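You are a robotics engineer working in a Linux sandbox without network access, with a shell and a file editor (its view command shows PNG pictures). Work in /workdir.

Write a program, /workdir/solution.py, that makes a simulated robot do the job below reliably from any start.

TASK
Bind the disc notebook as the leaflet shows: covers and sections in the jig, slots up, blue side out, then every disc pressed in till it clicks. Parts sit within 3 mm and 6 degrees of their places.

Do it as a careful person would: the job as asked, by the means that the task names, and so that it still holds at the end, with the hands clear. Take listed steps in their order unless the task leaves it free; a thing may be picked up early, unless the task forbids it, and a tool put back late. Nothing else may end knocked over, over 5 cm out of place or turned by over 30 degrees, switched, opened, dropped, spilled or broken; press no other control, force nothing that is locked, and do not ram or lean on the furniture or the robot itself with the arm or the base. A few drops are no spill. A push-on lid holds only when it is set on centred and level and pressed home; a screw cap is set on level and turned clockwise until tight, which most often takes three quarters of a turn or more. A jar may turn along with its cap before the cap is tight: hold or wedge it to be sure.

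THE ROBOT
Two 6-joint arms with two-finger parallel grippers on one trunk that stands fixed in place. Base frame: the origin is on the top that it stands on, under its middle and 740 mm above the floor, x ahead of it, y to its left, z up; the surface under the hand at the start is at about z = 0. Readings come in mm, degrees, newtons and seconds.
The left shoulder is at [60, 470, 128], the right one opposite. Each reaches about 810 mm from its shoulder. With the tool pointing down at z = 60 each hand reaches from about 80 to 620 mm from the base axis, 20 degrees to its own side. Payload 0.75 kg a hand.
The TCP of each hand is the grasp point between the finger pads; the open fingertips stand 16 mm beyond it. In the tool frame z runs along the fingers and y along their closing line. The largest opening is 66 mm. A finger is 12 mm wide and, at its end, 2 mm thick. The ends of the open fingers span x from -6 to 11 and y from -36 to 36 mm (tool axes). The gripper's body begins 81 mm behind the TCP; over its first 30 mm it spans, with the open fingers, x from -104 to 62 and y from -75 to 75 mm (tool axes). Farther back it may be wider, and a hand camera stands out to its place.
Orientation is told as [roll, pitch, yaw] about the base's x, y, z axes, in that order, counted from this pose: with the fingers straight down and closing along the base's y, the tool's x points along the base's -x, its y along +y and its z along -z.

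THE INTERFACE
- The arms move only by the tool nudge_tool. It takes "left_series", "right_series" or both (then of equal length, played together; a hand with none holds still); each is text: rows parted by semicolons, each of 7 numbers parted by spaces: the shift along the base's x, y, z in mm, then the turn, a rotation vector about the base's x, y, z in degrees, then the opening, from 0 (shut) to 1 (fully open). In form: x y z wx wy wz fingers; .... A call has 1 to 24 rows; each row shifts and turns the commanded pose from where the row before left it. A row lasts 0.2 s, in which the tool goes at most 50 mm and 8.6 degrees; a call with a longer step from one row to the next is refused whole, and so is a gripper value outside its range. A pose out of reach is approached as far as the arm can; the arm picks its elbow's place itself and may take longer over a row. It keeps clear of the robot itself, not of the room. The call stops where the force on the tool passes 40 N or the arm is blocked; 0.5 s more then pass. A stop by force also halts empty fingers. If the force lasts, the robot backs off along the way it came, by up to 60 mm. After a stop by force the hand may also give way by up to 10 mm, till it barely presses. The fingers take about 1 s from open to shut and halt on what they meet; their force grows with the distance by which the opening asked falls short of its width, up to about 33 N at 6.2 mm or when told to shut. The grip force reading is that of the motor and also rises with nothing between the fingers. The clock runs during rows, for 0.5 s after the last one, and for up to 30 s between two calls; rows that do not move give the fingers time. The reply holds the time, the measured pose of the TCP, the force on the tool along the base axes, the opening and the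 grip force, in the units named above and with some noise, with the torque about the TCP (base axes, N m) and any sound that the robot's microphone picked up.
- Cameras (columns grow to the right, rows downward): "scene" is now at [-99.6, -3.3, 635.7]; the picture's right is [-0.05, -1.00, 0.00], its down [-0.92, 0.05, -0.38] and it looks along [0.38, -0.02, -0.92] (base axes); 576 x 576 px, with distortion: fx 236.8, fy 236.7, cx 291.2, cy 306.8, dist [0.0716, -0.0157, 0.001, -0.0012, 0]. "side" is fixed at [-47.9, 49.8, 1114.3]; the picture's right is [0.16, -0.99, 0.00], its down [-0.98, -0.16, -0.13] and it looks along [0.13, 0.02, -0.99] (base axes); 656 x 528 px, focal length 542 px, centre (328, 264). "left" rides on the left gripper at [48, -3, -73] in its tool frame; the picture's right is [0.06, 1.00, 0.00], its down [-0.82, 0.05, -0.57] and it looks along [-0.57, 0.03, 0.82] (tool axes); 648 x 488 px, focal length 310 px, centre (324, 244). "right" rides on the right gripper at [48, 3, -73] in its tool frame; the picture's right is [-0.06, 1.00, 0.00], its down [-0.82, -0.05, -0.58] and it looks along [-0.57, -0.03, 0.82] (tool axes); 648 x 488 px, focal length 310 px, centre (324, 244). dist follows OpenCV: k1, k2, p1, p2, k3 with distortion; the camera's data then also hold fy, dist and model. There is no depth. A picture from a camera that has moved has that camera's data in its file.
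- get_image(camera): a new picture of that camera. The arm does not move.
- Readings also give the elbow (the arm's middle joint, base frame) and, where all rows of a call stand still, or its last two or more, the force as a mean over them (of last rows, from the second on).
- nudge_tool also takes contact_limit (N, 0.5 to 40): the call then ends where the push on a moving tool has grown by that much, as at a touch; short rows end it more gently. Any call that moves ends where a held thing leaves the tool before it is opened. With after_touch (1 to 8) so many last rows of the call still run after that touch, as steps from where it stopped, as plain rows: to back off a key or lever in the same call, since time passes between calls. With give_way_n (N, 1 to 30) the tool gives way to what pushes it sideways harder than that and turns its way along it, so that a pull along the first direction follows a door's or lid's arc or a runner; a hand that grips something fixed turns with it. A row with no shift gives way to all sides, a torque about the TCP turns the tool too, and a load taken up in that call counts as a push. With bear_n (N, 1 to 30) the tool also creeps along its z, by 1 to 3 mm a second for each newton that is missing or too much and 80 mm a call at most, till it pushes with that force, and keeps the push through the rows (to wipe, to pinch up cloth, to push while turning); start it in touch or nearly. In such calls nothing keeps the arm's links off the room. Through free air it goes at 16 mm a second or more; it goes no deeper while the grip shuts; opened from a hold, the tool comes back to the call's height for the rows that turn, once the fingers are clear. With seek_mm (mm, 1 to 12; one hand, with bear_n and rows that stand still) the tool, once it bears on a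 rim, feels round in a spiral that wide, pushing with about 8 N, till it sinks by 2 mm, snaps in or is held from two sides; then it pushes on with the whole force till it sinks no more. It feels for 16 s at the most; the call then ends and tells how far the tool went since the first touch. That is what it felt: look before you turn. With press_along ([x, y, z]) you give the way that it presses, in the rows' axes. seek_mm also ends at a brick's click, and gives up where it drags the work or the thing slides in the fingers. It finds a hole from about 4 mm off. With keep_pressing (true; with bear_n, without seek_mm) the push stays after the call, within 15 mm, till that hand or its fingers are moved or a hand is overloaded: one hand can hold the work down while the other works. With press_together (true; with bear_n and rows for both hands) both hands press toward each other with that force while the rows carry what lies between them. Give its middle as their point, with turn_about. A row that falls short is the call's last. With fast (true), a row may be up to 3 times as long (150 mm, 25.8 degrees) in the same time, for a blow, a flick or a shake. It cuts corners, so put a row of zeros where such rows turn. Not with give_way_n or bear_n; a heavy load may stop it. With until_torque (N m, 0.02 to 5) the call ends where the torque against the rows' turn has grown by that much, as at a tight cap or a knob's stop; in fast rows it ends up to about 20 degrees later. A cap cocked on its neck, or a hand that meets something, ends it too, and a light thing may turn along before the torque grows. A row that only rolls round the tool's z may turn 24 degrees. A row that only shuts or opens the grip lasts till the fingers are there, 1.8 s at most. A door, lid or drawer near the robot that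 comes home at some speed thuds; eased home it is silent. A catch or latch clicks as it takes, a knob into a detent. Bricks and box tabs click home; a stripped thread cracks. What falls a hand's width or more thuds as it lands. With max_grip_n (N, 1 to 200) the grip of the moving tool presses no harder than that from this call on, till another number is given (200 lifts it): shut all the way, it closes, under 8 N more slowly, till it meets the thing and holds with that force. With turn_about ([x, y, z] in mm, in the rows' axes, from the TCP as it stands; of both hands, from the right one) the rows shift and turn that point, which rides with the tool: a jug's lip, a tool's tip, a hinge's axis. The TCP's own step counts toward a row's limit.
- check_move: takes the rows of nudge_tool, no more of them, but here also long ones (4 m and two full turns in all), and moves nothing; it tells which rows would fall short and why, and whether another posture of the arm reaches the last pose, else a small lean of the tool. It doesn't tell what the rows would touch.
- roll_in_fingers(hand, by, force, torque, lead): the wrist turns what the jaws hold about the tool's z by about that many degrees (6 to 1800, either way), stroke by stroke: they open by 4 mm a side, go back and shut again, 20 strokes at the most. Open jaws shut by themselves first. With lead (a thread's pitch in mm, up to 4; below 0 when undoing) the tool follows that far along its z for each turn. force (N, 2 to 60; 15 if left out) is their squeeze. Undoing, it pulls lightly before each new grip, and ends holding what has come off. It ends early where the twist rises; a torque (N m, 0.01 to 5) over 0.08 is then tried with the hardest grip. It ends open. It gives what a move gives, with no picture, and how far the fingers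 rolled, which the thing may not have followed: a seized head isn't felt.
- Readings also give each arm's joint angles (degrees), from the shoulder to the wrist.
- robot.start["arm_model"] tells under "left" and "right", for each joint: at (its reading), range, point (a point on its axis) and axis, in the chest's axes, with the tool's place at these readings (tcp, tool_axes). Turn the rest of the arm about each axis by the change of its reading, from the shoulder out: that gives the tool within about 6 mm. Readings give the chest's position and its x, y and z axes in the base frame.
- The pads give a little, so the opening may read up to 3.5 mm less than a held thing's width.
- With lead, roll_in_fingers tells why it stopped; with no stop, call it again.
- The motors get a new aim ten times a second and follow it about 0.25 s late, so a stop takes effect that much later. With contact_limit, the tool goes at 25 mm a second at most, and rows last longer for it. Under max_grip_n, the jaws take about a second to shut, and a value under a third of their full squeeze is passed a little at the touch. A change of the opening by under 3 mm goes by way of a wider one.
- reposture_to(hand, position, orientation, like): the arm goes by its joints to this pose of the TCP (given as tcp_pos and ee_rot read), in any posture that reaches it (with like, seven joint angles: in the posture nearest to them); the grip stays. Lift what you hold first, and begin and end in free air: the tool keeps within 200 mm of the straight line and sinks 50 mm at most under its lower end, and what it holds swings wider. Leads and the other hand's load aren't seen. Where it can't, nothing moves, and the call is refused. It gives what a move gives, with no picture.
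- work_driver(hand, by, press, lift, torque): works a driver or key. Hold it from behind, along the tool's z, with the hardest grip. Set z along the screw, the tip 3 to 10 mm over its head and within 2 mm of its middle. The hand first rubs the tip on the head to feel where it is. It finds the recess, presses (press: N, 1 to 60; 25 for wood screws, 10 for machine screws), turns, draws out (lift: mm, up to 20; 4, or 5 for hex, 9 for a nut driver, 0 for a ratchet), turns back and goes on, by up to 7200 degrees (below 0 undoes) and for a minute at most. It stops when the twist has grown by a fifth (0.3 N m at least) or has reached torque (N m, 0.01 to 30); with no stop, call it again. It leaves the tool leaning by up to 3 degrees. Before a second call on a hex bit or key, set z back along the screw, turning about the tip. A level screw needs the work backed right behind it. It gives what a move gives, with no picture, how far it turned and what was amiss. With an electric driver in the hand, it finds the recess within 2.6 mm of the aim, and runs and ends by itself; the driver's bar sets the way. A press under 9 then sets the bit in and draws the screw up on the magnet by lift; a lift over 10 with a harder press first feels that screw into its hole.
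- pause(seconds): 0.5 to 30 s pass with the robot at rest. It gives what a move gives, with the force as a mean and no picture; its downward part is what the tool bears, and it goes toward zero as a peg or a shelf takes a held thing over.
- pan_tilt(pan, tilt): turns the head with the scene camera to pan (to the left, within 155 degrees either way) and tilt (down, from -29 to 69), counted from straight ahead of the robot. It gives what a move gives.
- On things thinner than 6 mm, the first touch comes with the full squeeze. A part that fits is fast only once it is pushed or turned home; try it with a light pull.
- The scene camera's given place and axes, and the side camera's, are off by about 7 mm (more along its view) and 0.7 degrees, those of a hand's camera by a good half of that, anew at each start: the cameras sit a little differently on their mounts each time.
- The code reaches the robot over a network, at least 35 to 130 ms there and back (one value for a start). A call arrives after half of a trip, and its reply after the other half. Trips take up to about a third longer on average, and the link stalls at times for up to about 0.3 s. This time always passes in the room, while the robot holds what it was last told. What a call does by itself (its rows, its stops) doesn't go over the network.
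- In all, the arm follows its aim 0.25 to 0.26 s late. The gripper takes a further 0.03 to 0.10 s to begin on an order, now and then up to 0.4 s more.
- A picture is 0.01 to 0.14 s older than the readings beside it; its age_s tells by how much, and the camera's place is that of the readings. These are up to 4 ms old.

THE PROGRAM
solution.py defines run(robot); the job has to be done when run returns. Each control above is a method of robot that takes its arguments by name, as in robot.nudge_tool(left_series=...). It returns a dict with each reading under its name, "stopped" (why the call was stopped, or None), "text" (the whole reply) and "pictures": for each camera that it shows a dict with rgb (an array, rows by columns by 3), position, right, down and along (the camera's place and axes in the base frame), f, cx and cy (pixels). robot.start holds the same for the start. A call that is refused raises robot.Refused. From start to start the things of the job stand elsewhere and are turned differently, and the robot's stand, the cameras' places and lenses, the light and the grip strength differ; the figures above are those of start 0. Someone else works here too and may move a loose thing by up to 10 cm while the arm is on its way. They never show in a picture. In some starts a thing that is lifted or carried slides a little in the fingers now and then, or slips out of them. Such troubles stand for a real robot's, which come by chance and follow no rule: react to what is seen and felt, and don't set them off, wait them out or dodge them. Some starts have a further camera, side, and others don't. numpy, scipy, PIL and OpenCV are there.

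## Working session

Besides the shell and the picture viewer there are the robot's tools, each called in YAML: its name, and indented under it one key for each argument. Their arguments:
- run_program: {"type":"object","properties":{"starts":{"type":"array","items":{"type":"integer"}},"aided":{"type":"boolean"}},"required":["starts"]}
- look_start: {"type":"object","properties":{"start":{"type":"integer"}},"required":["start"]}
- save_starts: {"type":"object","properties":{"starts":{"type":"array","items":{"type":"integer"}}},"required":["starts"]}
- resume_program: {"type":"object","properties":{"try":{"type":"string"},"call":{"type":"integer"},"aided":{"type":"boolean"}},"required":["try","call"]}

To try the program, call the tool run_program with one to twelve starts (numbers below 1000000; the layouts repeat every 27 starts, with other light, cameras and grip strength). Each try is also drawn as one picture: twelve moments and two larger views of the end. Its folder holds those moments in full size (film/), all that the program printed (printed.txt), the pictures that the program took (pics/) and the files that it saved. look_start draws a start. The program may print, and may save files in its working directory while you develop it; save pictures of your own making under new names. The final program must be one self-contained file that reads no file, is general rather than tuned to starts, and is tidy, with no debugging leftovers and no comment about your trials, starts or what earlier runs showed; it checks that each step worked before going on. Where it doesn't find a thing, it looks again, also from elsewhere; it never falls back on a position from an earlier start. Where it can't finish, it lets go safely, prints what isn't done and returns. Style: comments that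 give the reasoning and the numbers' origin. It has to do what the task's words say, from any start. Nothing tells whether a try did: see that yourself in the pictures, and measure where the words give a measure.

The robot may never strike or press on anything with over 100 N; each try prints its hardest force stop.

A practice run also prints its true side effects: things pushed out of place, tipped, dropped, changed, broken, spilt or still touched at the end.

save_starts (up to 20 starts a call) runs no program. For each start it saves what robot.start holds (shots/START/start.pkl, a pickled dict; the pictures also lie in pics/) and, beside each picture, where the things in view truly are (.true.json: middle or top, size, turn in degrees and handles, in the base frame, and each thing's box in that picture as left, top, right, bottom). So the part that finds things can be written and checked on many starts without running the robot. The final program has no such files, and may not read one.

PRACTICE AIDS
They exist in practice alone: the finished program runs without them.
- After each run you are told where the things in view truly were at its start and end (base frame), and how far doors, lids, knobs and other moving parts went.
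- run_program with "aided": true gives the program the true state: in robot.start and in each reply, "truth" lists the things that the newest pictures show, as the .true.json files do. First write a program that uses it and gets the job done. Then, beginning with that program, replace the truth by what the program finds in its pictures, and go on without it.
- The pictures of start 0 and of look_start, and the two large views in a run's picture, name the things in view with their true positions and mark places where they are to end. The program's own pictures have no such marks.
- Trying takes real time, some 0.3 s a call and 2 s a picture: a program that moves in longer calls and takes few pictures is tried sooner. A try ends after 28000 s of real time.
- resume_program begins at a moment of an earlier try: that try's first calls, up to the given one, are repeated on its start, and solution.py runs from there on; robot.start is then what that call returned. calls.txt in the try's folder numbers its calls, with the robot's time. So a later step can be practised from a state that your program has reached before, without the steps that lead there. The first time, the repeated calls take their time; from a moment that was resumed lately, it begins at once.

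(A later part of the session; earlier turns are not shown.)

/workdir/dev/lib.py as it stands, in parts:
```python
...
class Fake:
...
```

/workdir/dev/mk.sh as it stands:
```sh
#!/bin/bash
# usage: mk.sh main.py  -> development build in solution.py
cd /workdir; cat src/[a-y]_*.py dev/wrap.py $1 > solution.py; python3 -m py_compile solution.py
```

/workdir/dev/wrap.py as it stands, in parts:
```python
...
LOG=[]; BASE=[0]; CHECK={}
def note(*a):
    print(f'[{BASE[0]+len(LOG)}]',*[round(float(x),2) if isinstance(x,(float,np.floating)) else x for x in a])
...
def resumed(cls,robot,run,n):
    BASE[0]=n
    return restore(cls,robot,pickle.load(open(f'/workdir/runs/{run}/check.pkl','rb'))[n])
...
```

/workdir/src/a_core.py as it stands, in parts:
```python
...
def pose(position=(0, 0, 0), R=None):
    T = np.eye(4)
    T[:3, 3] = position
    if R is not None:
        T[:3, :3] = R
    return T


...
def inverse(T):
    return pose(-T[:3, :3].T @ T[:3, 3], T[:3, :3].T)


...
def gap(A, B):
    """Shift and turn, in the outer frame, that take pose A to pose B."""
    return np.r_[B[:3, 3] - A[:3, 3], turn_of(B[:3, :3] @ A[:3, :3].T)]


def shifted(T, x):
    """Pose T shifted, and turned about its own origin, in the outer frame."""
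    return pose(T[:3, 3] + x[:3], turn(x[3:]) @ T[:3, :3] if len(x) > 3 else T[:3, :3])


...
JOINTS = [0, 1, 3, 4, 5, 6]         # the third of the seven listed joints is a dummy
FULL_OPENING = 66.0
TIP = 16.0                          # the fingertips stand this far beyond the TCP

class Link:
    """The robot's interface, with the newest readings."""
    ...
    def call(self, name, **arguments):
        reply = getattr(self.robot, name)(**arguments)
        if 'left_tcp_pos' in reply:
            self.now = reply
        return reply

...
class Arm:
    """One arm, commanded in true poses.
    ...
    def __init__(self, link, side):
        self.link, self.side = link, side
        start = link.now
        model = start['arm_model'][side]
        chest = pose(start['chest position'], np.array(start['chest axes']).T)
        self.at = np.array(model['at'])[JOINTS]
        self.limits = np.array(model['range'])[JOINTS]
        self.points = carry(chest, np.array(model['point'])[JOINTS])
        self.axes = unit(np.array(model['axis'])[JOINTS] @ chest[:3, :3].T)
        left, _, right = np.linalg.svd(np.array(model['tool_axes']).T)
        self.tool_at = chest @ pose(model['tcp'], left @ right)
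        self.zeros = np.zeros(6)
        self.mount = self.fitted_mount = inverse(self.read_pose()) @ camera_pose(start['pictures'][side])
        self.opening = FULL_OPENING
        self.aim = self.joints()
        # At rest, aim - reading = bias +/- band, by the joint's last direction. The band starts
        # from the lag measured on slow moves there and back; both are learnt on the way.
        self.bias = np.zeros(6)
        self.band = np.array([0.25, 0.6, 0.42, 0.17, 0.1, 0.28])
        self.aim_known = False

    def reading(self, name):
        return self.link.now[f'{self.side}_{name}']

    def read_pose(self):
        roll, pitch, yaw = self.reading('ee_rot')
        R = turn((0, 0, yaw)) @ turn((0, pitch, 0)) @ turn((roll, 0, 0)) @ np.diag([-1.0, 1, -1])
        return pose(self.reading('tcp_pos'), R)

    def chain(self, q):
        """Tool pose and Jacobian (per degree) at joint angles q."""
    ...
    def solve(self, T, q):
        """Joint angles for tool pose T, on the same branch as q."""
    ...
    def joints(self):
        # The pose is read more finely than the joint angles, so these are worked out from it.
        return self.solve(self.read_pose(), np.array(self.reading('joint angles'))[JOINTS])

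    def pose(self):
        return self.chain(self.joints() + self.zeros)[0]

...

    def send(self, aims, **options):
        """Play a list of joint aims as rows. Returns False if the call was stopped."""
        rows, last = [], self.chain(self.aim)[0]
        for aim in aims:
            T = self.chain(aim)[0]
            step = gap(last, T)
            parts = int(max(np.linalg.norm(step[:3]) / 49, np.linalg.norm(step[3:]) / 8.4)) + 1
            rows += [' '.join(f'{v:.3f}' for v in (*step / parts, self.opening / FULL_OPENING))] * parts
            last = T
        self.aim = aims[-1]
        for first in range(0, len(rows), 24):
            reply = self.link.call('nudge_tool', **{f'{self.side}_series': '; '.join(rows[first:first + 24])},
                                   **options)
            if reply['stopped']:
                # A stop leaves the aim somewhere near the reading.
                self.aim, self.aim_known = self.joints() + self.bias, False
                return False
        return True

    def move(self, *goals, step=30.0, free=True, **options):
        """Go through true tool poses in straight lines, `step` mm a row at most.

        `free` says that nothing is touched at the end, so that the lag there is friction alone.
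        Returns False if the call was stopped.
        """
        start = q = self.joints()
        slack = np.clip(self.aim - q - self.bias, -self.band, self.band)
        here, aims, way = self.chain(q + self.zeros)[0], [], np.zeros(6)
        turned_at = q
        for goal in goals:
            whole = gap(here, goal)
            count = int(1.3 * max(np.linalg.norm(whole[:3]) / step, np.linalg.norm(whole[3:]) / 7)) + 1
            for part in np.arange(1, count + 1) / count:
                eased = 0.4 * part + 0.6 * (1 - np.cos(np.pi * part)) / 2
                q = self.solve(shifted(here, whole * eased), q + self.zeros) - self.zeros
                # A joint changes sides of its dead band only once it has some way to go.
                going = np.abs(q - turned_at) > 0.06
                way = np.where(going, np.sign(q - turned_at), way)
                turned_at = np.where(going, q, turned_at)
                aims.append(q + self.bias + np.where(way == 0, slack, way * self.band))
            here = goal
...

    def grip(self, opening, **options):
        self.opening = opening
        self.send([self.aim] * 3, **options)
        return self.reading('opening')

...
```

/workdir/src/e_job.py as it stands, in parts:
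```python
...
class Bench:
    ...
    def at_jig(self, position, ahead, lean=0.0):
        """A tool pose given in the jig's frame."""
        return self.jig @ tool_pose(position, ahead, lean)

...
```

```bash
cd /workdir; cat > dev/t_fr.py <<'E'
exec(open('/workdir/dev/lib.py').read())
def series(run,side):
    d=pickle.load(open(f'/workdir/runs/{run}/log.pkl','rb')); st,log=d[:2]
    L=Link(Fake(st)); a=Arm(L,side); C=a.read_pose(); qa=a.joints(); out=[]
    for i,(n,k,r) in enumerate(log):
        if n=='nudge_tool' and side+'_series' in k:
            rows=np.array([[float(x) for x in row.split()] for row in k[side+'_series'].split(';')]); A=[qa]
            for row in rows:
                C=shifted(C,row[:6]); qa=a.solve(C,qa); A.append(qa)
            q0=a.joints(); L.now=r; out.append((i+1,np.array(A),q0,a.joints(),r))
        elif 'left_tcp_pos' in r: L.now=r
    return out
if __name__=='__main__':
    S=series('006_start0','left')
    for i,A,q0,q,r in S[-48:]:
        print(i,len(A)-1,*['| %6.2f %6.2f %5.2f'%(A[-1,j]-A[0,j],q[j]-q0[j],A[-1,j]-q[j]) for j in range(6)])
E
python3 dev/t_fr.py
```

```text
47 9 |   9.30   9.01  0.28 |  32.36  32.04  0.12 | -30.89 -30.14 -1.23 |  -0.20  -0.18 -0.39 |  -1.44  -1.80  0.51 |   9.25   8.96  0.19
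48 2 |  -0.03  -0.01  0.27 |  -1.14  -0.03 -0.98 |   1.10   0.62 -0.75 |   0.04   0.05 -0.40 |   0.09  -0.05  0.66 |  -0.44  -0.11 -0.14
49 2 |  -0.02  -0.00  0.26 |  -0.22  -0.02 -1.18 |  -1.28  -0.76 -1.26 |  -0.01   0.02 -0.43 |   0.18   0.38  0.46 |  -0.00  -0.09 -0.05
50 4 |   3.49   3.57  0.18 |  11.36   9.90  0.29 | -25.13 -24.71 -1.68 |  -0.03  -0.24 -0.22 |  14.57  14.13  0.90 |   3.82   3.93 -0.16
51 2 |  -0.44   0.03 -0.29 |   0.35   0.48  0.16 |  -0.25  -0.53 -1.40 |   0.21   0.11 -0.12 |   0.28   0.49  0.69 |  -0.54  -0.44 -0.26
52 2 |  -0.14  -0.23 -0.20 |   0.02   0.22 -0.04 |   1.03   1.34 -1.70 |   0.10   0.15 -0.17 |  -0.38  -0.90  1.22 |   0.30  -0.02  0.06
53 3 |  -1.33  -1.22 -0.31 | -12.52 -11.29 -1.26 |  22.17  20.91 -0.44 |  -0.05  -0.05 -0.17 | -10.93  -9.99  0.28 |  -1.56  -1.21 -0.29
54 2 |  -0.06   0.00 -0.38 |  -0.26  -0.11 -1.41 |   0.56   0.33 -0.22 |  -0.00   0.02 -0.20 |  -0.45  -0.32  0.15 |  -0.07  -0.11 -0.25
55 2 |  -0.09  -0.27 -0.20 |  -0.25  -0.46 -1.20 |   0.36   0.73 -0.59 |  -0.03   0.08 -0.30 |  -0.25  -0.56  0.46 |   0.01  -0.18 -0.06
56 3 |  -0.13  -0.28 -0.04 |  -4.46  -4.65 -1.00 |  11.54  11.73 -0.78 |  -0.10   0.03 -0.44 |  -6.93  -7.16  0.70 |  -0.26  -0.61  0.28
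57 2 |   0.42   0.02  0.35 |   1.22   0.04  0.18 |  -1.07  -0.33 -1.52 |  -0.14  -0.03 -0.55 |   0.47   0.37  0.80 |   0.55   0.54  0.30
58 2 |   0.18   0.36  0.17 |   0.22   0.12  0.27 |   0.92   0.07 -0.67 |  -0.11  -0.22 -0.43 |  -0.30  -0.15  0.64 |   0.00   0.07  0.23
59 3 |  -3.68  -3.39 -0.11 |   3.32   3.44  0.15 | -11.68 -11.09 -1.26 |   0.18  -0.04 -0.21 |   7.83   7.92  0.55 |  -3.51  -2.98 -0.29
60 2 |  -0.08   0.01 -0.19 |  -1.09   0.01 -0.95 |   1.00   0.21 -0.47 |   0.15   0.06 -0.11 |  -0.37  -0.40  0.58 |  -0.29  -0.40 -0.19
61 2 |  -0.11  -0.01 -0.29 |  -0.13   0.01 -1.09 |   0.05   0.06 -0.48 |   0.09   0.03 -0.06 |   0.25   0.47  0.36 |  -0.01  -0.00 -0.19
62 4 |   5.08   4.77  0.02 |   8.98   7.54  0.34 | -13.22 -12.00 -1.71 |   0.06   0.19 -0.19 |   4.06   3.64  0.78 |   5.20   4.70  0.31
63 2 |   0.04  -0.02  0.08 |   0.31   0.67 -0.03 |  -0.29  -1.02 -0.99 |  -0.17  -0.09 -0.26 |   0.23   0.72  0.29 |   0.16   0.39  0.07
64 2 |   0.08   0.01  0.14 |  -1.22  -0.08 -1.17 |   1.23   1.18 -0.93 |  -0.04  -0.05 -0.25 |  -0.34  -0.90  0.85 |  -0.41  -0.22 -0.12
65 3 |  -2.28  -2.05 -0.09 |  -1.41  -1.95 -0.63 |   5.72   6.41 -1.62 |   0.01  -0.13 -0.11 |  -4.57  -4.74  1.03 |  -2.04  -2.29  0.13
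66 2 |   0.03   0.01 -0.07 |   1.32  -0.06  0.75 |  -1.19  -0.39 -2.43 |   0.14   0.01  0.02 |   0.29   0.03  1.29 |   0.40   0.31  0.22
67 2 |   0.02  -0.05  0.00 |   0.60   1.00  0.35 |  -0.34  -1.14 -1.62 |   0.13   0.33 -0.18 |   0.35   0.85  0.78 |  -0.05  -0.01  0.18
68 3 |   1.58   1.45  0.14 |   2.88   2.74  0.49 |  -9.89  -9.57 -1.94 |  -0.18  -0.02 -0.34 |   6.87   6.58  1.07 |   1.37   1.26  0.29
69 2 |  -0.02   0.01  0.11 |   0.02   0.08  0.42 |  -0.07  -0.19 -1.83 |  -0.17   0.00 -0.51 |   0.06   0.11  1.03 |   0.04   0.01  0.33
70 2 |  -0.02   0.00  0.09 |  -0.06   0.33  0.03 |   0.69  -0.12 -1.01 |  -0.17  -0.29 -0.39 |  -0.02   0.54  0.47 |   0.05   0.17  0.21
71 3 |  -1.74  -1.43 -0.22 |  -7.22  -5.71 -1.47 |  11.97  11.10 -0.14 |   0.13  -0.00 -0.26 |  -5.90  -5.46  0.03 |  -1.73  -1.08 -0.45
72 2 |  -0.08  -0.15 -0.15 |  -0.70  -0.96 -1.22 |   0.57   0.96 -0.53 |   0.12   0.06 -0.19 |  -0.31  -0.58  0.30 |  -0.38  -0.56 -0.26
73 2 |   0.04   0.00 -0.11 |  -0.09  -0.00 -1.31 |  -0.76  -0.19 -1.10 |   0.06  -0.10 -0.03 |   0.24   0.16  0.38 |   0.01  -0.00 -0.26
74 2 |   0.38   0.12  0.15 |  -0.88  -0.98 -1.21 |   2.43   1.85 -0.52 |   0.16   0.10  0.02 |  -1.08  -1.26  0.56 |   0.43   0.10  0.08
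75 2 |   0.04  -0.01  0.19 |   1.03  -0.14 -0.04 |  -0.72   0.12 -1.36 |   0.06   0.33 -0.25 |   0.29   0.32  0.54 |   0.04   0.02  0.10
76 2 |   0.05   0.02  0.22 |   0.23   0.02  0.17 |  -0.19  -0.16 -1.38 |  -0.28  -0.07 -0.46 |   0.00   0.02  0.51 |   0.02   0.02  0.10
77 2 |  -0.38  -0.01 -0.14 |   0.76   0.42  0.51 |  -0.35  -0.18 -1.55 |  -0.21  -0.38 -0.29 |  -0.28  -0.76  1.00 |  -0.45  -0.05 -0.30
78 2 |  -0.09  -0.00 -0.23 |   0.24   0.51  0.24 |  -0.13  -0.38 -1.30 |   0.16   0.08 -0.21 |   0.37   0.71  0.66 |  -0.08   0.02 -0.39
79 2 |  -0.09  -0.10 -0.23 |  -1.13   0.04 -0.93 |   0.81   0.45 -0.94 |   0.09  -0.03 -0.09 |  -0.18  -0.39  0.87 |  -0.10  -0.11 -0.38
80 2 |   0.35  -0.02  0.14 |  -0.32  -0.04 -1.21 |  -0.81  -0.70 -1.06 |   0.12   0.14 -0.11 |   0.31   0.98  0.20 |   0.39   0.02 -0.01
81 2 |   0.10  -0.00  0.25 |  -0.28  -0.11 -1.38 |   0.81   0.09 -0.34 |  -0.02   0.04 -0.16 |  -0.45  -0.49  0.23 |   0.07  -0.02  0.07
82 2 |   0.11   0.01  0.34 |  -0.17  -0.12 -1.43 |   0.32   0.14 -0.16 |  -0.06  -0.00 -0.22 |  -0.12  -0.02  0.14 |   0.09   0.01  0.15
83 2 |   0.38   0.52  0.20 |   1.21  -0.08 -0.14 |  -1.49  -0.51 -1.13 |  -0.06  -0.03 -0.26 |   0.86   0.69  0.31 |   0.36   0.14  0.38
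84 2 |  -0.34  -0.01 -0.13 |   0.29   0.18 -0.02 |  -0.33  -0.60 -0.86 |  -0.03  -0.04 -0.24 |   0.05   0.19  0.18 |   0.22   0.29  0.30
85 2 |  -0.13  -0.03 -0.23 |   0.08  -0.07  0.12 |   0.67   0.75 -0.94 |   0.01  -0.07 -0.16 |  -0.17  -0.80  0.81 |  -0.35  -0.05  0.01
86 2 |  -0.28  -0.16 -0.35 |   0.47   0.57  0.02 |  -0.68  -0.70 -0.91 |   0.08  -0.01 -0.07 |  -0.02   0.54  0.25 |  -0.20   0.05 -0.24
87 2 |  -0.09  -0.11 -0.33 |  -1.08   0.01 -1.07 |   0.62  -0.06 -0.23 |   0.09   0.03 -0.00 |  -0.28  -0.05  0.02 |  -0.25  -0.01 -0.48
88 2 |  -0.01  -0.00 -0.34 |  -0.12  -0.04 -1.15 |   0.37   0.04  0.09 |   0.07  -0.04  0.10 |  -0.31  -0.21 -0.08 |  -0.24  -0.61 -0.11
89 2 |  -0.21  -0.36 -0.19 |  -0.33  -0.22 -1.27 |   0.67   1.30 -0.53 |   0.11   0.43 -0.22 |  -0.17  -0.75  0.50 |   0.27  -0.06  0.23
90 2 |   0.34  -0.03  0.18 |  -0.08  -0.16 -1.20 |  -0.73   0.01 -1.28 |  -0.25  -0.18 -0.29 |   0.40   0.39  0.51 |   0.23   0.47 -0.01
91 2 |   0.18   0.04  0.33 |   0.04  -0.08 -1.07 |  -0.64  -1.05 -0.87 |  -0.10  -0.01 -0.39 |   0.12   0.40  0.23 |  -0.32   0.06 -0.39
92 2 |   0.01   0.11  0.23 |  -0.40  -0.11 -1.36 |   0.89   0.35 -0.33 |  -0.14  -0.29 -0.24 |  -0.22  -0.31  0.32 |  -0.42  -0.52 -0.29
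93 2 |  -0.23  -0.04  0.04 |  -0.16  -0.37 -1.15 |   0.31   0.73 -0.74 |   0.17   0.07 -0.14 |   0.10  -0.23  0.65 |   0.19  -0.04 -0.06
94 2 |  -0.06   0.05 -0.06 |   1.12   0.06 -0.08 |  -0.44  -0.12 -1.07 |   0.08   0.26 -0.33 |   0.21   0.23  0.63 |   0.14   0.07  0.01
```

```bash
cd /workdir; cat > dev/t_x.py <<'E'
exec(open('/workdir/dev/t_fr.py').read().split("if __name__")[0])
S=series('005_start0','left')
for i,A,q0,q,r in S[3:5]+S[52:76]:
    print(i,len(A)-1,*['| %6.2f %6.2f %5.2f'%(A[-1,j]-A[0,j],q[j]-q0[j],A[-1,j]-q[j]) for j in range(6)])
S=series('006_start0','left')
for i,A,q0,q,r in S[-45:-37]: print(i,r['time_s'],r['left_joint angles'],q,r['left_tcp_pos'],r['left_ee_rot'])
print(S[-43][4]['text'])
st,log,_=pickle.load(open('/workdir/runs/006_start0/log.pkl','rb')); print(log[51][1])
E
python3 dev/t_x.py
```

```text
5 3 |  -0.29  -0.02  0.14 |   0.17   0.24  0.31 |  -0.27  -0.47 -1.14 |   0.00   0.03 -0.56 |   0.10   0.14  0.32 |  -0.29  -0.02  0.16
6 3 |  -0.29  -0.17  0.01 |   0.18   0.29  0.20 |  -0.28  -0.34 -1.08 |   0.00  -0.00 -0.56 |   0.10   0.05  0.37 |  -0.29  -0.07 -0.07
54 3 |   0.00   0.03  0.05 |  -0.02  -0.06 -1.08 |  -0.45  -0.12 -1.16 |   0.00  -0.06 -0.46 |   0.47   0.36  0.50 |  -0.00   0.04  0.05
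55 3 |   0.00   0.01  0.04 |  -0.01   0.02 -1.10 |  -0.46  -0.55 -1.07 |   0.00   0.03 -0.49 |   0.47   0.43  0.54 |  -0.00   0.01  0.04
56 3 |   0.00  -0.04  0.08 |  -0.01  -0.11 -1.00 |  -0.47  -0.50 -1.04 |   0.00  -0.00 -0.49 |   0.47   0.61  0.40 |  -0.00  -0.04  0.08
57 3 |   0.00   0.01  0.07 |  -0.00   0.02 -1.03 |  -0.47  -0.44 -1.07 |   0.00   0.00 -0.49 |   0.48   0.41  0.47 |  -0.00   0.01  0.07
58 3 |   0.00  -0.00  0.07 |   0.00  -0.02 -1.00 |  -0.48  -0.25 -1.30 |  -0.00  -0.03 -0.46 |   0.48   0.37  0.58 |  -0.00  -0.00  0.06
59 3 |  -0.00  -0.03  0.10 |  -0.00   0.06 -1.07 |   0.48  -0.18 -0.65 |   0.00   0.06 -0.52 |  -0.48  -0.07  0.17 |   0.00  -0.03  0.10
60 3 |  -0.00   0.01  0.09 |   0.00  -0.14 -0.93 |   0.47   0.19 -0.36 |  -0.00  -0.03 -0.50 |  -0.48  -0.59  0.29 |   0.00   0.01  0.09
61 3 |  -0.00  -0.02  0.11 |   0.01  -0.02 -0.91 |   0.47   0.45 -0.34 |  -0.00  -0.00 -0.50 |  -0.47  -0.43  0.24 |   0.00  -0.02  0.11
62 3 |  -0.00  -0.02  0.12 |   0.01   0.01 -0.91 |   0.46   0.53 -0.42 |  -0.00  -0.00 -0.50 |  -0.47  -0.55  0.32 |   0.00  -0.02  0.13
63 3 |  -0.00  -0.03  0.16 |   0.02  -0.02 -0.87 |   0.45   0.27 -0.23 |  -0.00   0.03 -0.53 |  -0.47  -0.34  0.19 |   0.00  -0.04  0.17
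64 3 |  -0.00   0.01  0.15 |   0.02  -0.04 -0.80 |   0.45   0.72 -0.50 |  -0.00  -0.03 -0.50 |  -0.47  -0.58  0.30 |   0.00   0.01  0.17
65 3 |  -0.00  -0.01  0.15 |   0.02   0.07 -0.85 |   0.44   0.28 -0.34 |  -0.00   0.03 -0.53 |  -0.46  -0.44  0.28 |   0.00  -0.01  0.18
66 3 |  -0.00   0.02  0.13 |   0.03  -0.08 -0.73 |   0.43   0.51 -0.42 |  -0.00  -0.06 -0.47 |  -0.46  -0.56  0.37 |   0.00   0.03  0.16
67 3 |  -0.00   0.03  0.10 |   0.03  -0.03 -0.67 |   0.43   0.41 -0.40 |  -0.00   0.00 -0.47 |  -0.46  -0.38  0.29 |   0.00   0.03  0.13
68 3 |  -0.00  -0.02  0.12 |   0.04  -0.03 -0.60 |   0.42   0.55 -0.53 |  -0.00  -0.00 -0.47 |  -0.46  -0.52  0.35 |   0.00  -0.02  0.15
69 3 |  -0.00  -0.02  0.14 |   0.04   0.06 -0.62 |   0.41   0.23 -0.35 |  -0.00   0.03 -0.50 |  -0.46  -0.39  0.28 |   0.00  -0.02  0.18
70 3 |  -0.00  -0.03  0.17 |   0.04  -0.03 -0.55 |   0.41   0.60 -0.54 |  -0.00  -0.00 -0.50 |  -0.45  -0.57  0.40 |   0.00  -0.03  0.22
71 3 |   0.00   0.02  0.15 |  -0.04  -0.00 -0.59 |  -0.41  -0.01 -0.94 |   0.00  -0.00 -0.50 |   0.45   0.33  0.52 |  -0.00   0.02  0.19
72 3 |   0.00   0.02  0.13 |  -0.04   0.05 -0.68 |  -0.41  -0.27 -1.08 |   0.00  -0.04 -0.46 |   0.46   0.63  0.35 |  -0.00   0.03  0.16
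73 3 |   0.00  -0.03  0.15 |  -0.04  -0.06 -0.66 |  -0.42  -0.35 -1.15 |   0.00  -0.00 -0.46 |   0.46   0.41  0.40 |  -0.00  -0.03  0.18
74 3 |   0.00  -0.02  0.17 |  -0.03  -0.07 -0.63 |  -0.43  -0.35 -1.23 |   0.00   0.03 -0.49 |   0.46   0.33  0.53 |  -0.00  -0.02  0.20
75 3 |   0.00   0.02  0.16 |  -0.03   0.03 -0.69 |  -0.43  -0.55 -1.11 |   0.00   0.00 -0.49 |   0.46   0.52  0.48 |  -0.00   0.02  0.18
76 3 |   0.00  -0.01  0.16 |  -0.02  -0.06 -0.66 |  -0.44  -0.22 -1.33 |   0.00  -0.03 -0.46 |   0.46   0.37  0.57 |  -0.00  -0.00  0.18
77 3 |   0.13  -0.04  0.33 |   0.73   0.02  0.05 |  -1.13  -1.27 -1.20 |  -0.32  -0.42 -0.36 |   1.35   1.53  0.40 |   0.13  -0.02  0.33
50 66.3 [75.5, 40.8, 0.0, 34.3, 1.4, 104.2, -12.9] [ 75.46  40.73  34.45   1.45 104.06 -12.84] [189.3, -47.8, 193.7] [-1.2, -1.1, -88.6]
51 67.3 [75.5, 41.4, 0.0, 33.5, 1.6, 104.8, -13.3] [ 75.49  41.21  33.92   1.56 104.55 -13.27] [188.7, -47.9, 191.9] [-1.4, -0.7, -89.1]
52 68.3 [75.2, 41.5, 0.0, 35.2, 1.7, 103.7, -13.4] [ 75.25  41.43  35.26   1.71 103.65 -13.30] [190.4, -47.9, 183.1] [-1.7, -0.1, -88.9]
53 69.5 [74.0, 30.1, 0.0, 56.2, 1.7, 93.7, -14.6] [ 74.04  30.13  56.17   1.66  93.66 -14.51] [192.5, -14.0, 177.4] [-1.6, -0.5, -88.6]
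54 70.4 [74.0, 30.1, 0.0, 56.4, 1.6, 93.5, -14.6] [ 74.04  30.03  56.50   1.69  93.34 -14.62] [192.4, -14.0, 176.6] [-1.6, -0.6, -88.7]
55 71.4 [73.8, 29.6, 0.0, 57.1, 1.7, 92.8, -14.8] [ 73.77  29.57  57.23   1.76  92.78 -14.80] [194.2, -12.7, 176.8] [-1.6, -0.9, -88.6]
56 72.6 [73.5, 24.9, 0.0, 68.9, 1.8, 85.7, -15.4] [ 73.48  24.91  68.97   1.80  85.62 -15.41] [191.0, 6.5, 155.2] [-1.6, -1.0, -88.7]
57 73.6 [73.5, 24.9, 0.0, 68.7, 1.8, 86.0, -14.9] [ 73.51  24.95  68.64   1.76  85.99 -14.87] [190.9, 6.5, 156.6] [-1.6, -0.9, -88.2]
time_s: 68.3
left_tcp_pos: [190.4, -47.9, 183.1]
left_ee_rot: [-1.7, -0.1, -88.9]
left_contact_force: [1.8, -8.3, 3.8]
left_ft_torque: [0.08, -0.02, -0.05]
left_opening: 66.0
left_grip_force: 0.0
left_joint angles: [75.2, 41.5, 0.0, 35.2, 1.7, 103.7, -13.4]
left_elbow: [122.2, 235.0, 313.1]
right_tcp_pos: [220.4, -257.2, 237.8]
right_ee_rot: [2.6, 1.8, 92.2]
right_contact_force: [1.8, 2.9, 0.5]
right_ft_torque: [0.09, 0.01, -0.06]
right_opening: 66.0
right_grip_force: 0.1
right_joint angles: [52.4, -15.5, 0.0, 104.7, 0.8, 93.9, -39.8]
right_elbow: [46.1, -487.9, 433.1]
left joints allow a turn about the tool's z of: [160.0, -180.0]
chest position: [0.1, -0.0, 128.1]
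chest axes: [[1.0, 0.0, 0.0], [0.0, 1.0, 0.0], [0.0, 0.0, 1.0]]
head pan, tilt: [0.1, 68.1]
{'left_series': '0.708 1.022 -5.383 0.633 0.273 0.417 1.000; 0.000 0.000 0.000 0.000 0.000 0.000 1.000'}
```

```bash
cd /workdir; cat > dev/m1.py <<'E'
def main(robot):
    b=resumed(Bench,robot,'006_start0',46)
    a=b.sheet_arm; rng=np.random.default_rng(0)
    a.move(b.at_jig((20,0,170),(-1,0)))
    for k in range(5): a.send([a.aim]); note('still',a.aim-a.joints())
    sg=np.array([1,1,-1,1,1,1.]); amp=np.array([1,2,2,1,1,1.])
    for rows,hold in ((1,1),(2,1),(4,1),(8,1),(16,1),(2,4),(4,0)):
        o=[]
        for k in range(6):
            s=1 if k%2==0 else -1; q0=a.aim.copy()
            a.send([q0+s*sg*amp*min(1,(i+1)/rows) for i in range(rows+hold)]); o.append(a.aim-a.joints())
        o=np.array(o); note('rows',rows,hold,'+',o[0::2].mean(0),o[0::2].std(0).max(),'-',o[1::2].mean(0),o[1::2].std(0).max())
    band=np.array([.25,.6,.45,.17,.15,.28]); c=a.aim.copy()
    for name,amps in (('d1',[2,-1.7,1.4,-1.2,1,-.8,.6,-.4,.2,0]),('d2',[1,2,1,-1.6,-1,1.3,1,-1,-.7,.7,.4,-.4,0]),('d3',[1.5,-1.4,1.3,-1.2,1.1,-1,.9,-.8,.7,-.6,.5,-.4,.3,-.2,0]),('d4',[1,-1,1,-1,.8,-.8,.6,-.6,.3,-.3,0])):
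        o=[]
        for k in range(6):
            a.send([c+rng.uniform(-1,1,6)*amp]*2)
            a.send([c+x*band*sg for x in amps]); o.append(a.aim-a.joints())
        o=np.array(o); note(name,o.mean(0),o.std(0))
E
dev/mk.sh dev/m1.py
```

```text
(no output)
```

resume_program:
  try: "006_start0"
  call: 46

```text
start 0: the program ran to its end; ended at 242 s after 96 calls; force stops 0; side effects: none; picture: runs/007_start0/film.png
truly, at the start (base frame, mm): black back cover middle [48.0, 201.0, 62.0], turned -86.0 degrees; yellow leaf section middle [94.0, 204.0, 62.0], turned -86.0 degrees; white leaf section middle [184.0, 210.0, 62.0], turned -86.0 degrees; pink leaf section middle [4.0, 198.0, 62.0], turned -86.0 degrees; blue front cover middle [140.0, 207.0, 62.0], turned -86.0 degrees; binding disc middle [72.0, -222.0, 32.0], turned -111.0 degrees; binding disc middle [58.0, -259.0, 32.0], turned -111.0 degrees; binding disc middle [43.0, -296.0, 32.0], turned -111.0 degrees; binding disc middle [29.0, -334.0, 32.0], turned -111.0 degrees; binding disc middle [130.0, -266.0, 32.0], turned -111.0 degrees; binding disc middle [116.0, -303.0, 32.0], turned -111.0 degrees; binding disc middle [101.0, -340.0, 32.0], turned -111.0 degrees; disc notebook leaflet middle [472.0, -106.0, 133.0], turned -105.0 degrees; disc stand middle [82.0, -290.0, 11.0], turned -111.0 degrees; pen pot middle [560.0, 470.0, 49.0], turned -90.0 degrees; left clip middle [539.0, -453.0, 64.0], turned to -0.0 degrees (shut 0.0, open 100.0)
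truly, at the end (base frame, mm): black back cover middle [48.0, 201.0, 62.0], turned -86.0 degrees; yellow leaf section middle [94.0, 204.0, 62.0], turned -86.0 degrees; white leaf section middle [184.0, 210.0, 62.0], turned -86.0 degrees; pink leaf section middle [4.0, 198.0, 62.0], turned -86.0 degrees; blue front cover middle [140.0, 207.0, 62.0], turned -86.0 degrees; binding disc middle [72.0, -222.0, 32.0], turned -111.0 degrees; binding disc middle [58.0, -259.0, 32.0], turned -111.0 degrees; binding disc middle [43.0, -296.0, 32.0], turned -111.0 degrees; binding disc middle [29.0, -334.0, 32.0], turned -111.0 degrees; binding disc middle [130.0, -266.0, 32.0], turned -111.0 degrees; binding disc middle [116.0, -303.0, 32.0], turned -111.0 degrees; binding disc middle [101.0, -340.0, 32.0], turned -111.0 degrees; disc stand middle [82.0, -290.0, 11.0], turned -111.0 degrees; disc notebook leaflet middle [472.0, -106.0, 133.0], turned -105.0 degrees; sheet rack middle [94.0, 204.0, 21.0], turned -86.0 degrees; left clip middle [539.0, -453.0, 64.0], turned to -0.0 degrees (shut 0.0, open 100.0)
truly, parts that move: left clip turns from 0 (shut) to 100 (open) degrees: -0 at the start, -0 to -0 on the way, -0 at the end
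[48] still [ 0.25  0.36 -1.57 -0.42  0.77 -0.03]
[49] still [ 0.25  0.35 -1.55 -0.42  0.75 -0.04]
[50] still [ 0.24  0.32 -1.50 -0.42  0.73 -0.04]
[51] still [ 0.24  0.29 -1.44 -0.42  0.71 -0.04]
[52] still [ 0.24  0.26 -1.39 -0.42  0.69 -0.05]
[58] rows 1 1 + [ 0.15  0.30 -1.59 -0.02  0.82  0.11] 0.17 - [-0.17 -1.21 -0.88 -0.33  0.65 -0.31] 0.13
[64] rows 2 1 + [ 0.16  0.28 -1.60  0.02  0.70  0.02] 0.28 - [-0.25 -1.13 -0.87 -0.18  0.53 -0.35] 0.21
[70] rows 4 1 + [ 0.15  0.45 -1.82  0.15  0.92  0.03] 0.14 - [-0.18 -1.52 -0.33 -0.40  0.27 -0.17] 0.07
[76] rows 8 1 + [ 0.27  0.50 -1.94  0.06  0.96  0.11] 0.06 - [-0.25 -1.38 -0.49 -0.31  0.35 -0.23] 0.05
[82] rows 16 1 + [ 0.25  0.61 -2.03  0.06  1.04  0.06] 0.3 - [-0.19 -1.21 -0.77 -0.36  0.55 -0.20] 0.08
[88] rows 2 4 + [ 0.22  0.16 -1.39 -0.01  0.59  0.21] 0.14 - [-0.23 -1.29 -0.64 -0.17  0.41 -0.12] 0.1
[94] rows 4 0 + [ 0.22  0.39 -1.68  0.11  0.75  0.20] 0.25 - [-0.17 -1.25 -0.73 -0.32  0.50 -0.18] 0.33
[106] d1 [-0.03 -0.33 -1.21 -0.17  0.54 -0.06] [0.07 0.25 0.19 0.08 0.26 0.17]
[118] d2 [ 0.02 -0.38 -1.32 -0.21  0.67  0.04] [0.03 0.11 0.20 0.08 0.20 0.13]
[130] d3 [-0.05 -0.67 -1.07 -0.24  0.24 -0.11] [0.07 0.10 0.11 0.02 0.11 0.09]
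[142] d4 [-0.10 -0.24 -1.38 -0.20  0.56  0.00] [0.11 0.24 0.17 0.05 0.21 0.09]
```

```bash
cd /workdir; cat > dev/t_x.py <<'E'
exec(open('/workdir/dev/lib.py').read())
st,log,_=pickle.load(open('/workdir/runs/006_start0/log.pkl','rb')); log=log[:46]+pickle.load(open('/workdir/runs/007_start0/log.pkl','rb'))[1]
L=Link(Fake(st)); a=Arm(L,'left'); C=a.read_pose(); qa=a.joints(); R=[];P=[];X=[]
for i,(n,k,r) in enumerate(log):
    if n=='nudge_tool' and 'left_series' in k:
        for row in k['left_series'].split(';'): C=shifted(C,np.array(row.split(),float)[:6]); qa=a.solve(C,qa)
        L.now=r; raw=np.array(r['left_joint angles'])[JOINTS]
        if i>=46: R.append(qa-raw); P.append(qa-a.joints()); X.append(gap(a.read_pose(),C))
        if 46<=i<53: print(i+1,raw,a.joints(),r['left_tcp_pos'],gap(a.chain(raw)[0],a.read_pose()))
R=np.array(R);X=np.array(X)
for k,name in enumerate(((1,1),(2,1),(4,1),(8,1),(16,1),(2,4),(4,0))):
    o=R[6+6*k:12+6*k]; x=X[6+6*k:12+6*k]; print(name,o[0::2].mean(0),o[1::2].mean(0),o[0::2].std(0).max().round(2),o[1::2].std(0).max().round(2),x[0::2,:3].mean(0),x[1::2,:3].mean(0),x[0::2,:3].std(0))
for k in range(4):
    o=R[48+12*k:60+12*k][1::2]; x=X[48+12*k:60+12*k][1::2]; print(o.mean(0),o.std(0),x.mean(0),x.std(0))
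print(np.linalg.svd(a.chain(qa)[1][:3,:3])[1], a.points)
E
python3 dev/t_x.py
```

```text
47 [ 73.50  34.90  48.80   1.60  96.00 -14.80] [ 73.55  34.92  48.84   1.62  95.99 -14.74] [201.9, -30.1, 173.0] [-0.50 -0.08 -0.38  0.04  0.04  0.01]
48 [ 73.50  34.90  48.70   1.60  96.00 -14.80] [ 73.54  34.85  48.96   1.65  95.84 -14.75] [201.9, -30.2, 173.0] [-0.58  0.10 -0.91  0.04  0.06  0.01]
49 [ 73.50  35.00  48.70   1.60  96.00 -14.80] [ 73.54  34.85  48.94   1.65  95.86 -14.74] [201.9, -30.2, 173.1] [-0.60  0.18  0.10 -0.06  0.03  0.01]
50 [ 73.50  35.00  48.70   1.60  96.00 -14.80] [ 73.54  34.88  48.89   1.65  95.88 -14.74] [201.9, -30.3, 173.1] [-0.60  0.08  0.10 -0.06  0.03  0.01]
51 [ 73.60  35.00  48.70   1.60  96.00 -14.80] [ 73.55  34.91  48.84   1.65  95.91 -14.74] [201.9, -30.4, 173.1] [ 0.27  0.23  0.10 -0.06  0.03  0.11]
52 [ 73.60  35.00  48.70   1.60  96.00 -14.80] [ 73.55  34.94  48.79   1.65  95.93 -14.73] [201.9, -30.5, 173.1] [ 0.27  0.13  0.10 -0.06  0.03  0.11]
53 [ 74.80  37.10  46.70   2.10  97.00 -14.00] [ 74.77  36.99  46.82   2.11  96.87 -14.03] [190.7, -37.6, 164.7] [ 0.24  0.02  0.39 -0.12 -0.02 -0.00]
(1, 1) [ 0.12  0.23 -1.53 -0.00  0.74  0.09] [-0.15 -1.27 -0.77 -0.34  0.58 -0.28] 0.21 0.12 [-0.75 -2.15  5.46] [ 2.39  1.28 15.60] [0.45 0.31 0.08]
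(2, 1) [ 0.15  0.27 -1.53 -0.00  0.64  0.05] [-0.25 -1.20 -0.74 -0.20  0.44 -0.35] 0.25 0.19 [-0.85 -2.65  5.72] [ 2.79  0.94 14.84] [0.52 0.17 0.21]
(4, 1) [ 0.19  0.37 -1.67  0.16  0.81  0.05] [-0.15 -1.53 -0.27 -0.40  0.21 -0.15] 0.09 0.08 [-1.21 -2.72  5.36] [ 2.56  1.88 15.50] [0.00 0.22 0.33]
(8, 1) [ 0.29  0.40 -1.74  0.06  0.84  0.09] [-0.21 -1.40 -0.44 -0.30  0.28 -0.21] 0.09 0.09 [-1.85 -3.15  5.46] [ 2.99  1.71 15.07] [0.21 0.21 0.42]
(16, 1) [ 0.29  0.60 -1.97  0.06  1.04  0.05] [-0.18 -1.23 -0.67 -0.34  0.48 -0.18] 0.24 0.12 [-1.74 -3.15  4.92] [ 2.69  1.38 15.00] [0.12 0.45 0.31]
(2, 4) [ 0.25  0.20 -1.43 -0.04  0.64  0.22] [-0.21 -1.33 -0.54 -0.20  0.34 -0.11] 0.17 0.17 [-1.38 -2.45  5.72] [ 2.39  1.24 15.07] [0.12 0.26 0.05]
(4, 0) [ 0.22  0.37 -1.57  0.10  0.71  0.15] [-0.15 -1.33 -0.60 -0.34  0.44 -0.18] 0.29 0.36 [-1.68 -2.98  5.16] [ 2.39  1.24 15.20] [0.05 0.33 0.00]
[-0.03 -0.38 -1.10 -0.17  0.49 -0.05] [0.07 0.25 0.21 0.06 0.21 0.19] [ 1.21 -1.06  9.27 -0.92 -0.44 -0.02] [0.54 0.67 2.50 0.30 0.12 0.18]
[ 0.02 -0.44 -1.21 -0.25  0.60  0.02] [0.05 0.09 0.17 0.07 0.20 0.13] [ 0.87 -0.97 10.30 -0.94 -0.49  0.03] [0.19 0.61 0.63 0.16 0.10 0.12]
[-0.03 -0.66 -1.01 -0.21  0.21 -0.10] [0.09 0.08 0.08 0.05 0.07 0.07] [ 1.74 -1.32 11.64 -1.39 -0.64 -0.04] [0.62 0.25 1.10 0.15 0.06 0.09]
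[-0.12 -0.24 -1.34 -0.16  0.53  0.03] [0.12 0.24 0.12 0.00 0.18 0.09] [ 2.06 -1.35  9.37 -0.98 -0.48  0.11] [0.84 0.50 2.53 0.34 0.13 0.12]
[10.53  9.11  2.86] [[ 60.10 470.00  80.10]
 [ 60.10 470.00 128.10]
 [ 16.20 470.20 430.80]
 [208.00 469.40 487.70]
 [303.80 469.10 516.20]
 [301.90 469.30 411.40]]
```

```bash
cd /workdir; python3 - <<'E'
s=open('src/a_core.py').read()
old=s[s.index("        self.aim = self.joints()\n"):s.index("    def reading(self")]
s=s.replace(old,'''        # The motors' aim is plan + bias + slack: `bias` makes up for the sag, and `slack` swings
        # between -band and +band with the joint's direction. `feel_friction` measures the band.
        self.plan = self.joints()
        self.aim = self.joints()
        self.bias, self.slack = np.zeros(6), np.zeros(6)
        self.band = np.array([0.22, 0.7, 0.5, 0.2, 0.2, 0.15])

''')
old=s[s.index("    def send(self"):s.index("    def grip(self")]
s=s.replace(old,'''    def send(self, aims, **options):
        """Play a list of joint aims as rows. Returns False if the call was stopped."""
        rows, last = [], self.chain(self.aim)[0]
        for aim in aims:
            T = self.chain(aim)[0]
            step = gap(last, T)
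            parts = int(max(np.linalg.norm(step[:3]) / 49, np.linalg.norm(step[3:]) / 8.4)) + 1
            rows += [' '.join(f'{v:.3f}' for v in (*step / parts, self.opening / FULL_OPENING))] * parts
            last = T
        self.aim = aims[-1]
        for first in range(0, len(rows), 24):
            reply = self.link.call('nudge_tool', **{f'{self.side}_series': '; '.join(rows[first:first + 24])},
                                   **options)
            if reply['stopped']:
                # A stop leaves the aim somewhere near the reading.
                self.plan, self.slack = self.joints(), np.zeros(6)
                self.aim = self.plan + self.bias
                return False
        return True

    def aim_for(self, q):
        """The next aim on a planned path; a joint that turns back crosses its dead band first."""
        self.slack = np.clip(self.slack + 8 * (q - self.plan), -self.band, self.band)
        self.plan = q
        return q + self.bias + self.slack

    def planned(self):
        return self.chain(self.plan + self.zeros)[0]

    def line(self, goal, step):
        """Aims for a straight line to a true tool pose, eased at both ends."""
        here = self.planned()
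        whole = gap(here, goal)
        count = int(1.3 * max(np.linalg.norm(whole[:3]) / step, np.linalg.norm(whole[3:]) / 7)) + 2
        parts = np.arange(1, count + 1) / count
        return [self.aim_for(self.solve(shifted(here, whole * part), self.plan + self.zeros) - self.zeros)
                for part in 0.4 * parts + 0.3 * (1 - np.cos(np.pi * parts))]

    def move(self, *goals, step=30.0, free=True, **options):
        """Go through true tool poses, `step` mm a row at most. Returns False if the call was stopped.

        `free` says that nothing is touched at the end, so that what is missing there is sag.
        """
        aims = [aim for goal in goals for aim in self.line(goal, step)]
        done = self.send(aims + aims[-1:], **options)
        if done and free:
            self.bias += (self.plan - self.joints()) * np.where(np.abs(self.slack) == self.band, 1, 0.5)
        return done

    def settle(self, goal, within=0.7, onward=(0, 0, -1)):
        """Go to a pose exactly, in free air, ready to go on in the direction `onward`.

        A joint's lag repeats only if it always comes in from the same side, so each try backs
        every joint off a little and brings it in again, slowly.
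        """
        q = self.solve(goal, self.plan + self.zeros) - self.zeros
        coming = np.linalg.solve(self.chain(q)[1], np.r_[onward, 0, 0, 0])
        way = np.where(coming < 0, -1, 1)
        back = q - BACK * way - 2 * coming
        for _ in range(6):
            aims = self.line(self.chain(back + self.zeros)[0], 20)
            self.plan, self.slack = q, way * self.band
            first, last = back + self.bias - self.slack, q + self.bias + self.slack
            if not self.send(aims + list(np.linspace(first, last, 6)) + [last]):
                return False
            self.bias += q - self.joints()
            miss = gap(self.pose(), goal)
            if np.linalg.norm(miss[:3]) < within and np.linalg.norm(miss[3:]) < 0.3 + 0.2 * within:
                break
        return True

    def feel_friction(self):
        """Measure the dead bands by rocking all joints to and fro, in free air."""
        swing, middle, lags = np.array([1, -1.5, -1.5, 1, 1.5, 1]), self.aim, []
        for reach in (1.5, -0.5, 1.5, -0.5):
            self.send(list(np.linspace(self.aim, middle + reach * swing, 8)))
            lags.append(self.aim - self.joints())
        self.band = np.clip(np.abs(lags[0] - lags[1] + lags[2] - lags[3]) / 4, 0.05, 1.5)
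        self.plan, self.slack = self.joints(), -np.sign(swing) * self.band
        self.bias = self.aim - self.plan - self.slack

''')
s=s.replace("TIP = 16.0 ","BACK = 0.25\nTIP = 16.0 ")
open('src/a_core.py','w').write(s)
E
cat > dev/m1.py <<'E'
def main(robot):
    global BACK
    b=resumed(Bench,robot,'006_start0',46)
    rng=np.random.default_rng(0)
    for a in b.arms.values(): a.plan=a.joints(); a.slack=np.zeros(6); a.bias=a.aim-a.plan
    for a,ahead,lean in ((b.sheet_arm,(-1,0),15),(b.disc_arm,(0,-1),0)):
        home=a.planned()
        a.move(b.at_jig((0,0,200),ahead,lean)); a.feel_friction(); note('band',a.band,a.bias)
        for k in range(10):
            BACK=0.25 if k%2 else 0.1
            p=np.array([0,0,185])+rng.uniform(-1,1,3)*([30,20,10] if k<4 else [3,3,3])
            g=b.at_jig(p,ahead,lean); n=len(LOG)
            a.settle(g); e1=gap(g,a.pose()); n=len(LOG)-n; o=[]
            for d in ((0,0,-20),(0,0,-60),(0,-12,-60),(0,-6,-80)):
                g=b.at_jig(p+d,ahead,lean); a.move(g,step=10,free=False); o.append((inverse(b.jig)@a.pose())[:3,3]-p-d)
            note(BACK,n,e1[:3],*o)
        a.move(b.at_jig((0,0,200),ahead,lean),home)
E
dev/mk.sh dev/m1.py
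```

```text
(no output)
```

resume_program:
  try: "006_start0"
  call: 46

```text
start 0: the program ran to its end; ended at 425 s after 167 calls; force stops 0; side effects: none; picture: runs/008_start0/film.png
truly, at the start (base frame, mm): black back cover middle [48.0, 201.0, 62.0], turned -86.0 degrees; yellow leaf section middle [94.0, 204.0, 62.0], turned -86.0 degrees; white leaf section middle [184.0, 210.0, 62.0], turned -86.0 degrees; pink leaf section middle [4.0, 198.0, 62.0], turned -86.0 degrees; blue front cover middle [140.0, 207.0, 62.0], turned -86.0 degrees; binding disc middle [72.0, -222.0, 32.0], turned -111.0 degrees; binding disc middle [58.0, -259.0, 32.0], turned -111.0 degrees; binding disc middle [43.0, -296.0, 32.0], turned -111.0 degrees; binding disc middle [29.0, -334.0, 32.0], turned -111.0 degrees; binding disc middle [130.0, -266.0, 32.0], turned -111.0 degrees; binding disc middle [116.0, -303.0, 32.0], turned -111.0 degrees; binding disc middle [101.0, -340.0, 32.0], turned -111.0 degrees; disc notebook leaflet middle [472.0, -106.0, 133.0], turned -105.0 degrees; disc stand middle [82.0, -290.0, 11.0], turned -111.0 degrees; pen pot middle [560.0, 470.0, 49.0], turned -90.0 degrees; left clip middle [539.0, -453.0, 64.0], turned to -0.0 degrees (shut 0.0, open 100.0)
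truly, at the end (base frame, mm): black back cover middle [48.0, 201.0, 62.0], turned -86.0 degrees; yellow leaf section middle [94.0, 204.0, 62.0], turned -86.0 degrees; white leaf section middle [184.0, 210.0, 62.0], turned -86.0 degrees; pink leaf section middle [4.0, 198.0, 62.0], turned -86.0 degrees; blue front cover middle [140.0, 207.0, 62.0], turned -86.0 degrees; binding disc middle [72.0, -222.0, 32.0], turned -111.0 degrees; binding disc middle [58.0, -259.0, 32.0], turned -111.0 degrees; binding disc middle [43.0, -296.0, 32.0], turned -111.0 degrees; binding disc middle [29.0, -334.0, 32.0], turned -111.0 degrees; binding disc middle [130.0, -266.0, 32.0], turned -111.0 degrees; binding disc middle [116.0, -303.0, 32.0], turned -111.0 degrees; binding disc middle [101.0, -340.0, 32.0], turned -111.0 degrees; sheet rack middle [94.0, 204.0, 21.0], turned -86.0 degrees; disc stand middle [82.0, -290.0, 11.0], turned -111.0 degrees; disc notebook leaflet middle [472.0, -106.0, 133.0], turned -105.0 degrees; left clip middle [539.0, -453.0, 64.0], turned to -0.0 degrees (shut 0.0, open 100.0)
truly, parts that move: left clip turns from 0 (shut) to 100 (open) degrees: -0 at the start, -0 to -0 on the way, -0 at the end
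[51] band [0.17 0.90 0.17 0.26 0.07 0.20] [-0.07 -0.41 -1.34  0.05  1.01  0.06]
[61] 0.1 6 [-1.74  1.42 -0.82] [-1.54  1.23 -0.24] [-1.78  1.16 -2.67] [ 0.35  1.10 -5.28] [-0.70 -0.79 -3.33]
[71] 0.25 6 [ 0.38 -0.58 -0.26] [-1.90  1.53 11.86] [-1.66  2.78 10.72] [-0.94  3.50  7.03] [-1.05  0.89  7.69]
[79] 0.1 4 [-0.01 -0.39  0.50] [-0.24  1.78  0.77] [-0.25  2.08 -2.67] [ 1.39  2.92 -5.99] [ 1.05 -0.40 -3.25]
[86] 0.25 3 [-0.20 -0.09  0.44] [-0.24  0.89 -0.25] [-0.94  1.50  2.02] [ 1.84  1.37 -1.52] [ 0.15 -0.45  1.45]
[96] 0.1 6 [ 1.03  0.13 -0.05] [-0.70  0.66 -1.67] [-0.03  1.23 -2.32] [ 2.11  2.29 -6.72] [ 1.57 -0.00 -3.51]
[101] 0.25 1 [ 0.04 -0.16 -0.32] [-0.49  0.14 -0.93] [-0.41  2.04 -2.49] [ 1.42  3.38 -6.02] [ 0.04  1.34 -2.94]
[111] 0.1 6 [ 0.16 -1.24  0.36] [ 0.04  1.03 -1.14] [ 0.52  2.92 -3.72] [ 2.96  2.38 -6.22] [ 1.82 -0.02 -4.68]
[116] 0.25 1 [-0.53  0.36  0.11] [-0.05  0.25  5.13] [ 0.08  1.35 -2.80] [ 1.20  3.18 -5.82] [ 0.65  0.18 -2.76]
[122] 0.1 2 [-0.25 -0.28 -0.27] [0.09 0.62 0.02] [ 0.79  1.51 -3.44] [ 2.31  1.75 -5.45] [ 0.64  0.33 -2.20]
[132] 0.25 6 [-0.17 -0.32 -1.38] [0.53 0.84 0.01] [-0.20  1.41 -2.63] [ 2.04  1.86 -5.93] [ 1.38  0.46 -2.78]
[138] band [0.21 0.81 0.19 0.25 0.14 0.06] [-0.33 -0.54 -0.37  0.60  0.35 -0.30]
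[147] 0.1 5 [-0.29  0.46  0.34] [-0.39  0.84  2.24] [-0.01  0.63  1.80] [-2.82  2.74 -0.69] [-1.16  0.46  2.06]
[153] 0.25 2 [ 0.07 -0.19 -0.20] [ 0.94  1.00 -0.39] [0.52 1.40 0.29] [-1.08  2.89 -2.53] [-0.12  0.40 -0.09]
[159] 0.1 2 [-0.60  0.13  0.02] [ 0.06  0.26 -0.08] [-0.26  0.55  0.37] [-2.17  1.75 -2.93] [-1.31  0.17  0.28]
[168] 0.25 5 [ 0.37 -0.11 -0.27] [ 0.12  0.20 -0.23] [ 0.10  0.49 -0.06] [-1.10  2.43 -2.62] [-0.24  0.14  0.12]
[173] 0.1 1 [-0.47  0.48  0.18] [ 0.21  0.83 -0.01] [ 0.49  0.83 -0.25] [-2.02  3.24 -2.25] [-0.16  1.16  0.40]
[181] 0.25 4 [-0.54 -0.27  0.16] [ 0.16  0.39 -0.13] [-0.47  0.89  0.13] [-2.07  2.79 -2.68] [-0.40  0.27  0.83]
[186] 0.1 1 [-0.62  0.14  0.18] [ 0.87  0.68 -0.23] [-0.46  1.17  0.13] [-2.56  3.69 -2.15] [-1.11  0.28  0.20]
[192] 0.25 2 [0.01 0.38 0.14] [-0.60  0.55 -0.14] [-0.72  0.95 -0.07] [-2.52  3.49 -2.87] [-0.66  0.80 -0.02]
[201] 0.1 5 [ 0.25 -0.28 -0.09] [0.16 0.33 0.13] [-0.07  0.52  0.40] [-2.47  2.22 -2.14] [-0.51  0.86 -0.00]
[211] 0.25 6 [0.60 0.38 1.99] [-0.12  0.49 -1.33] [-0.13  0.78  0.03] [-2.84  2.66 -2.85] [-0.58  1.09 -0.33]
```

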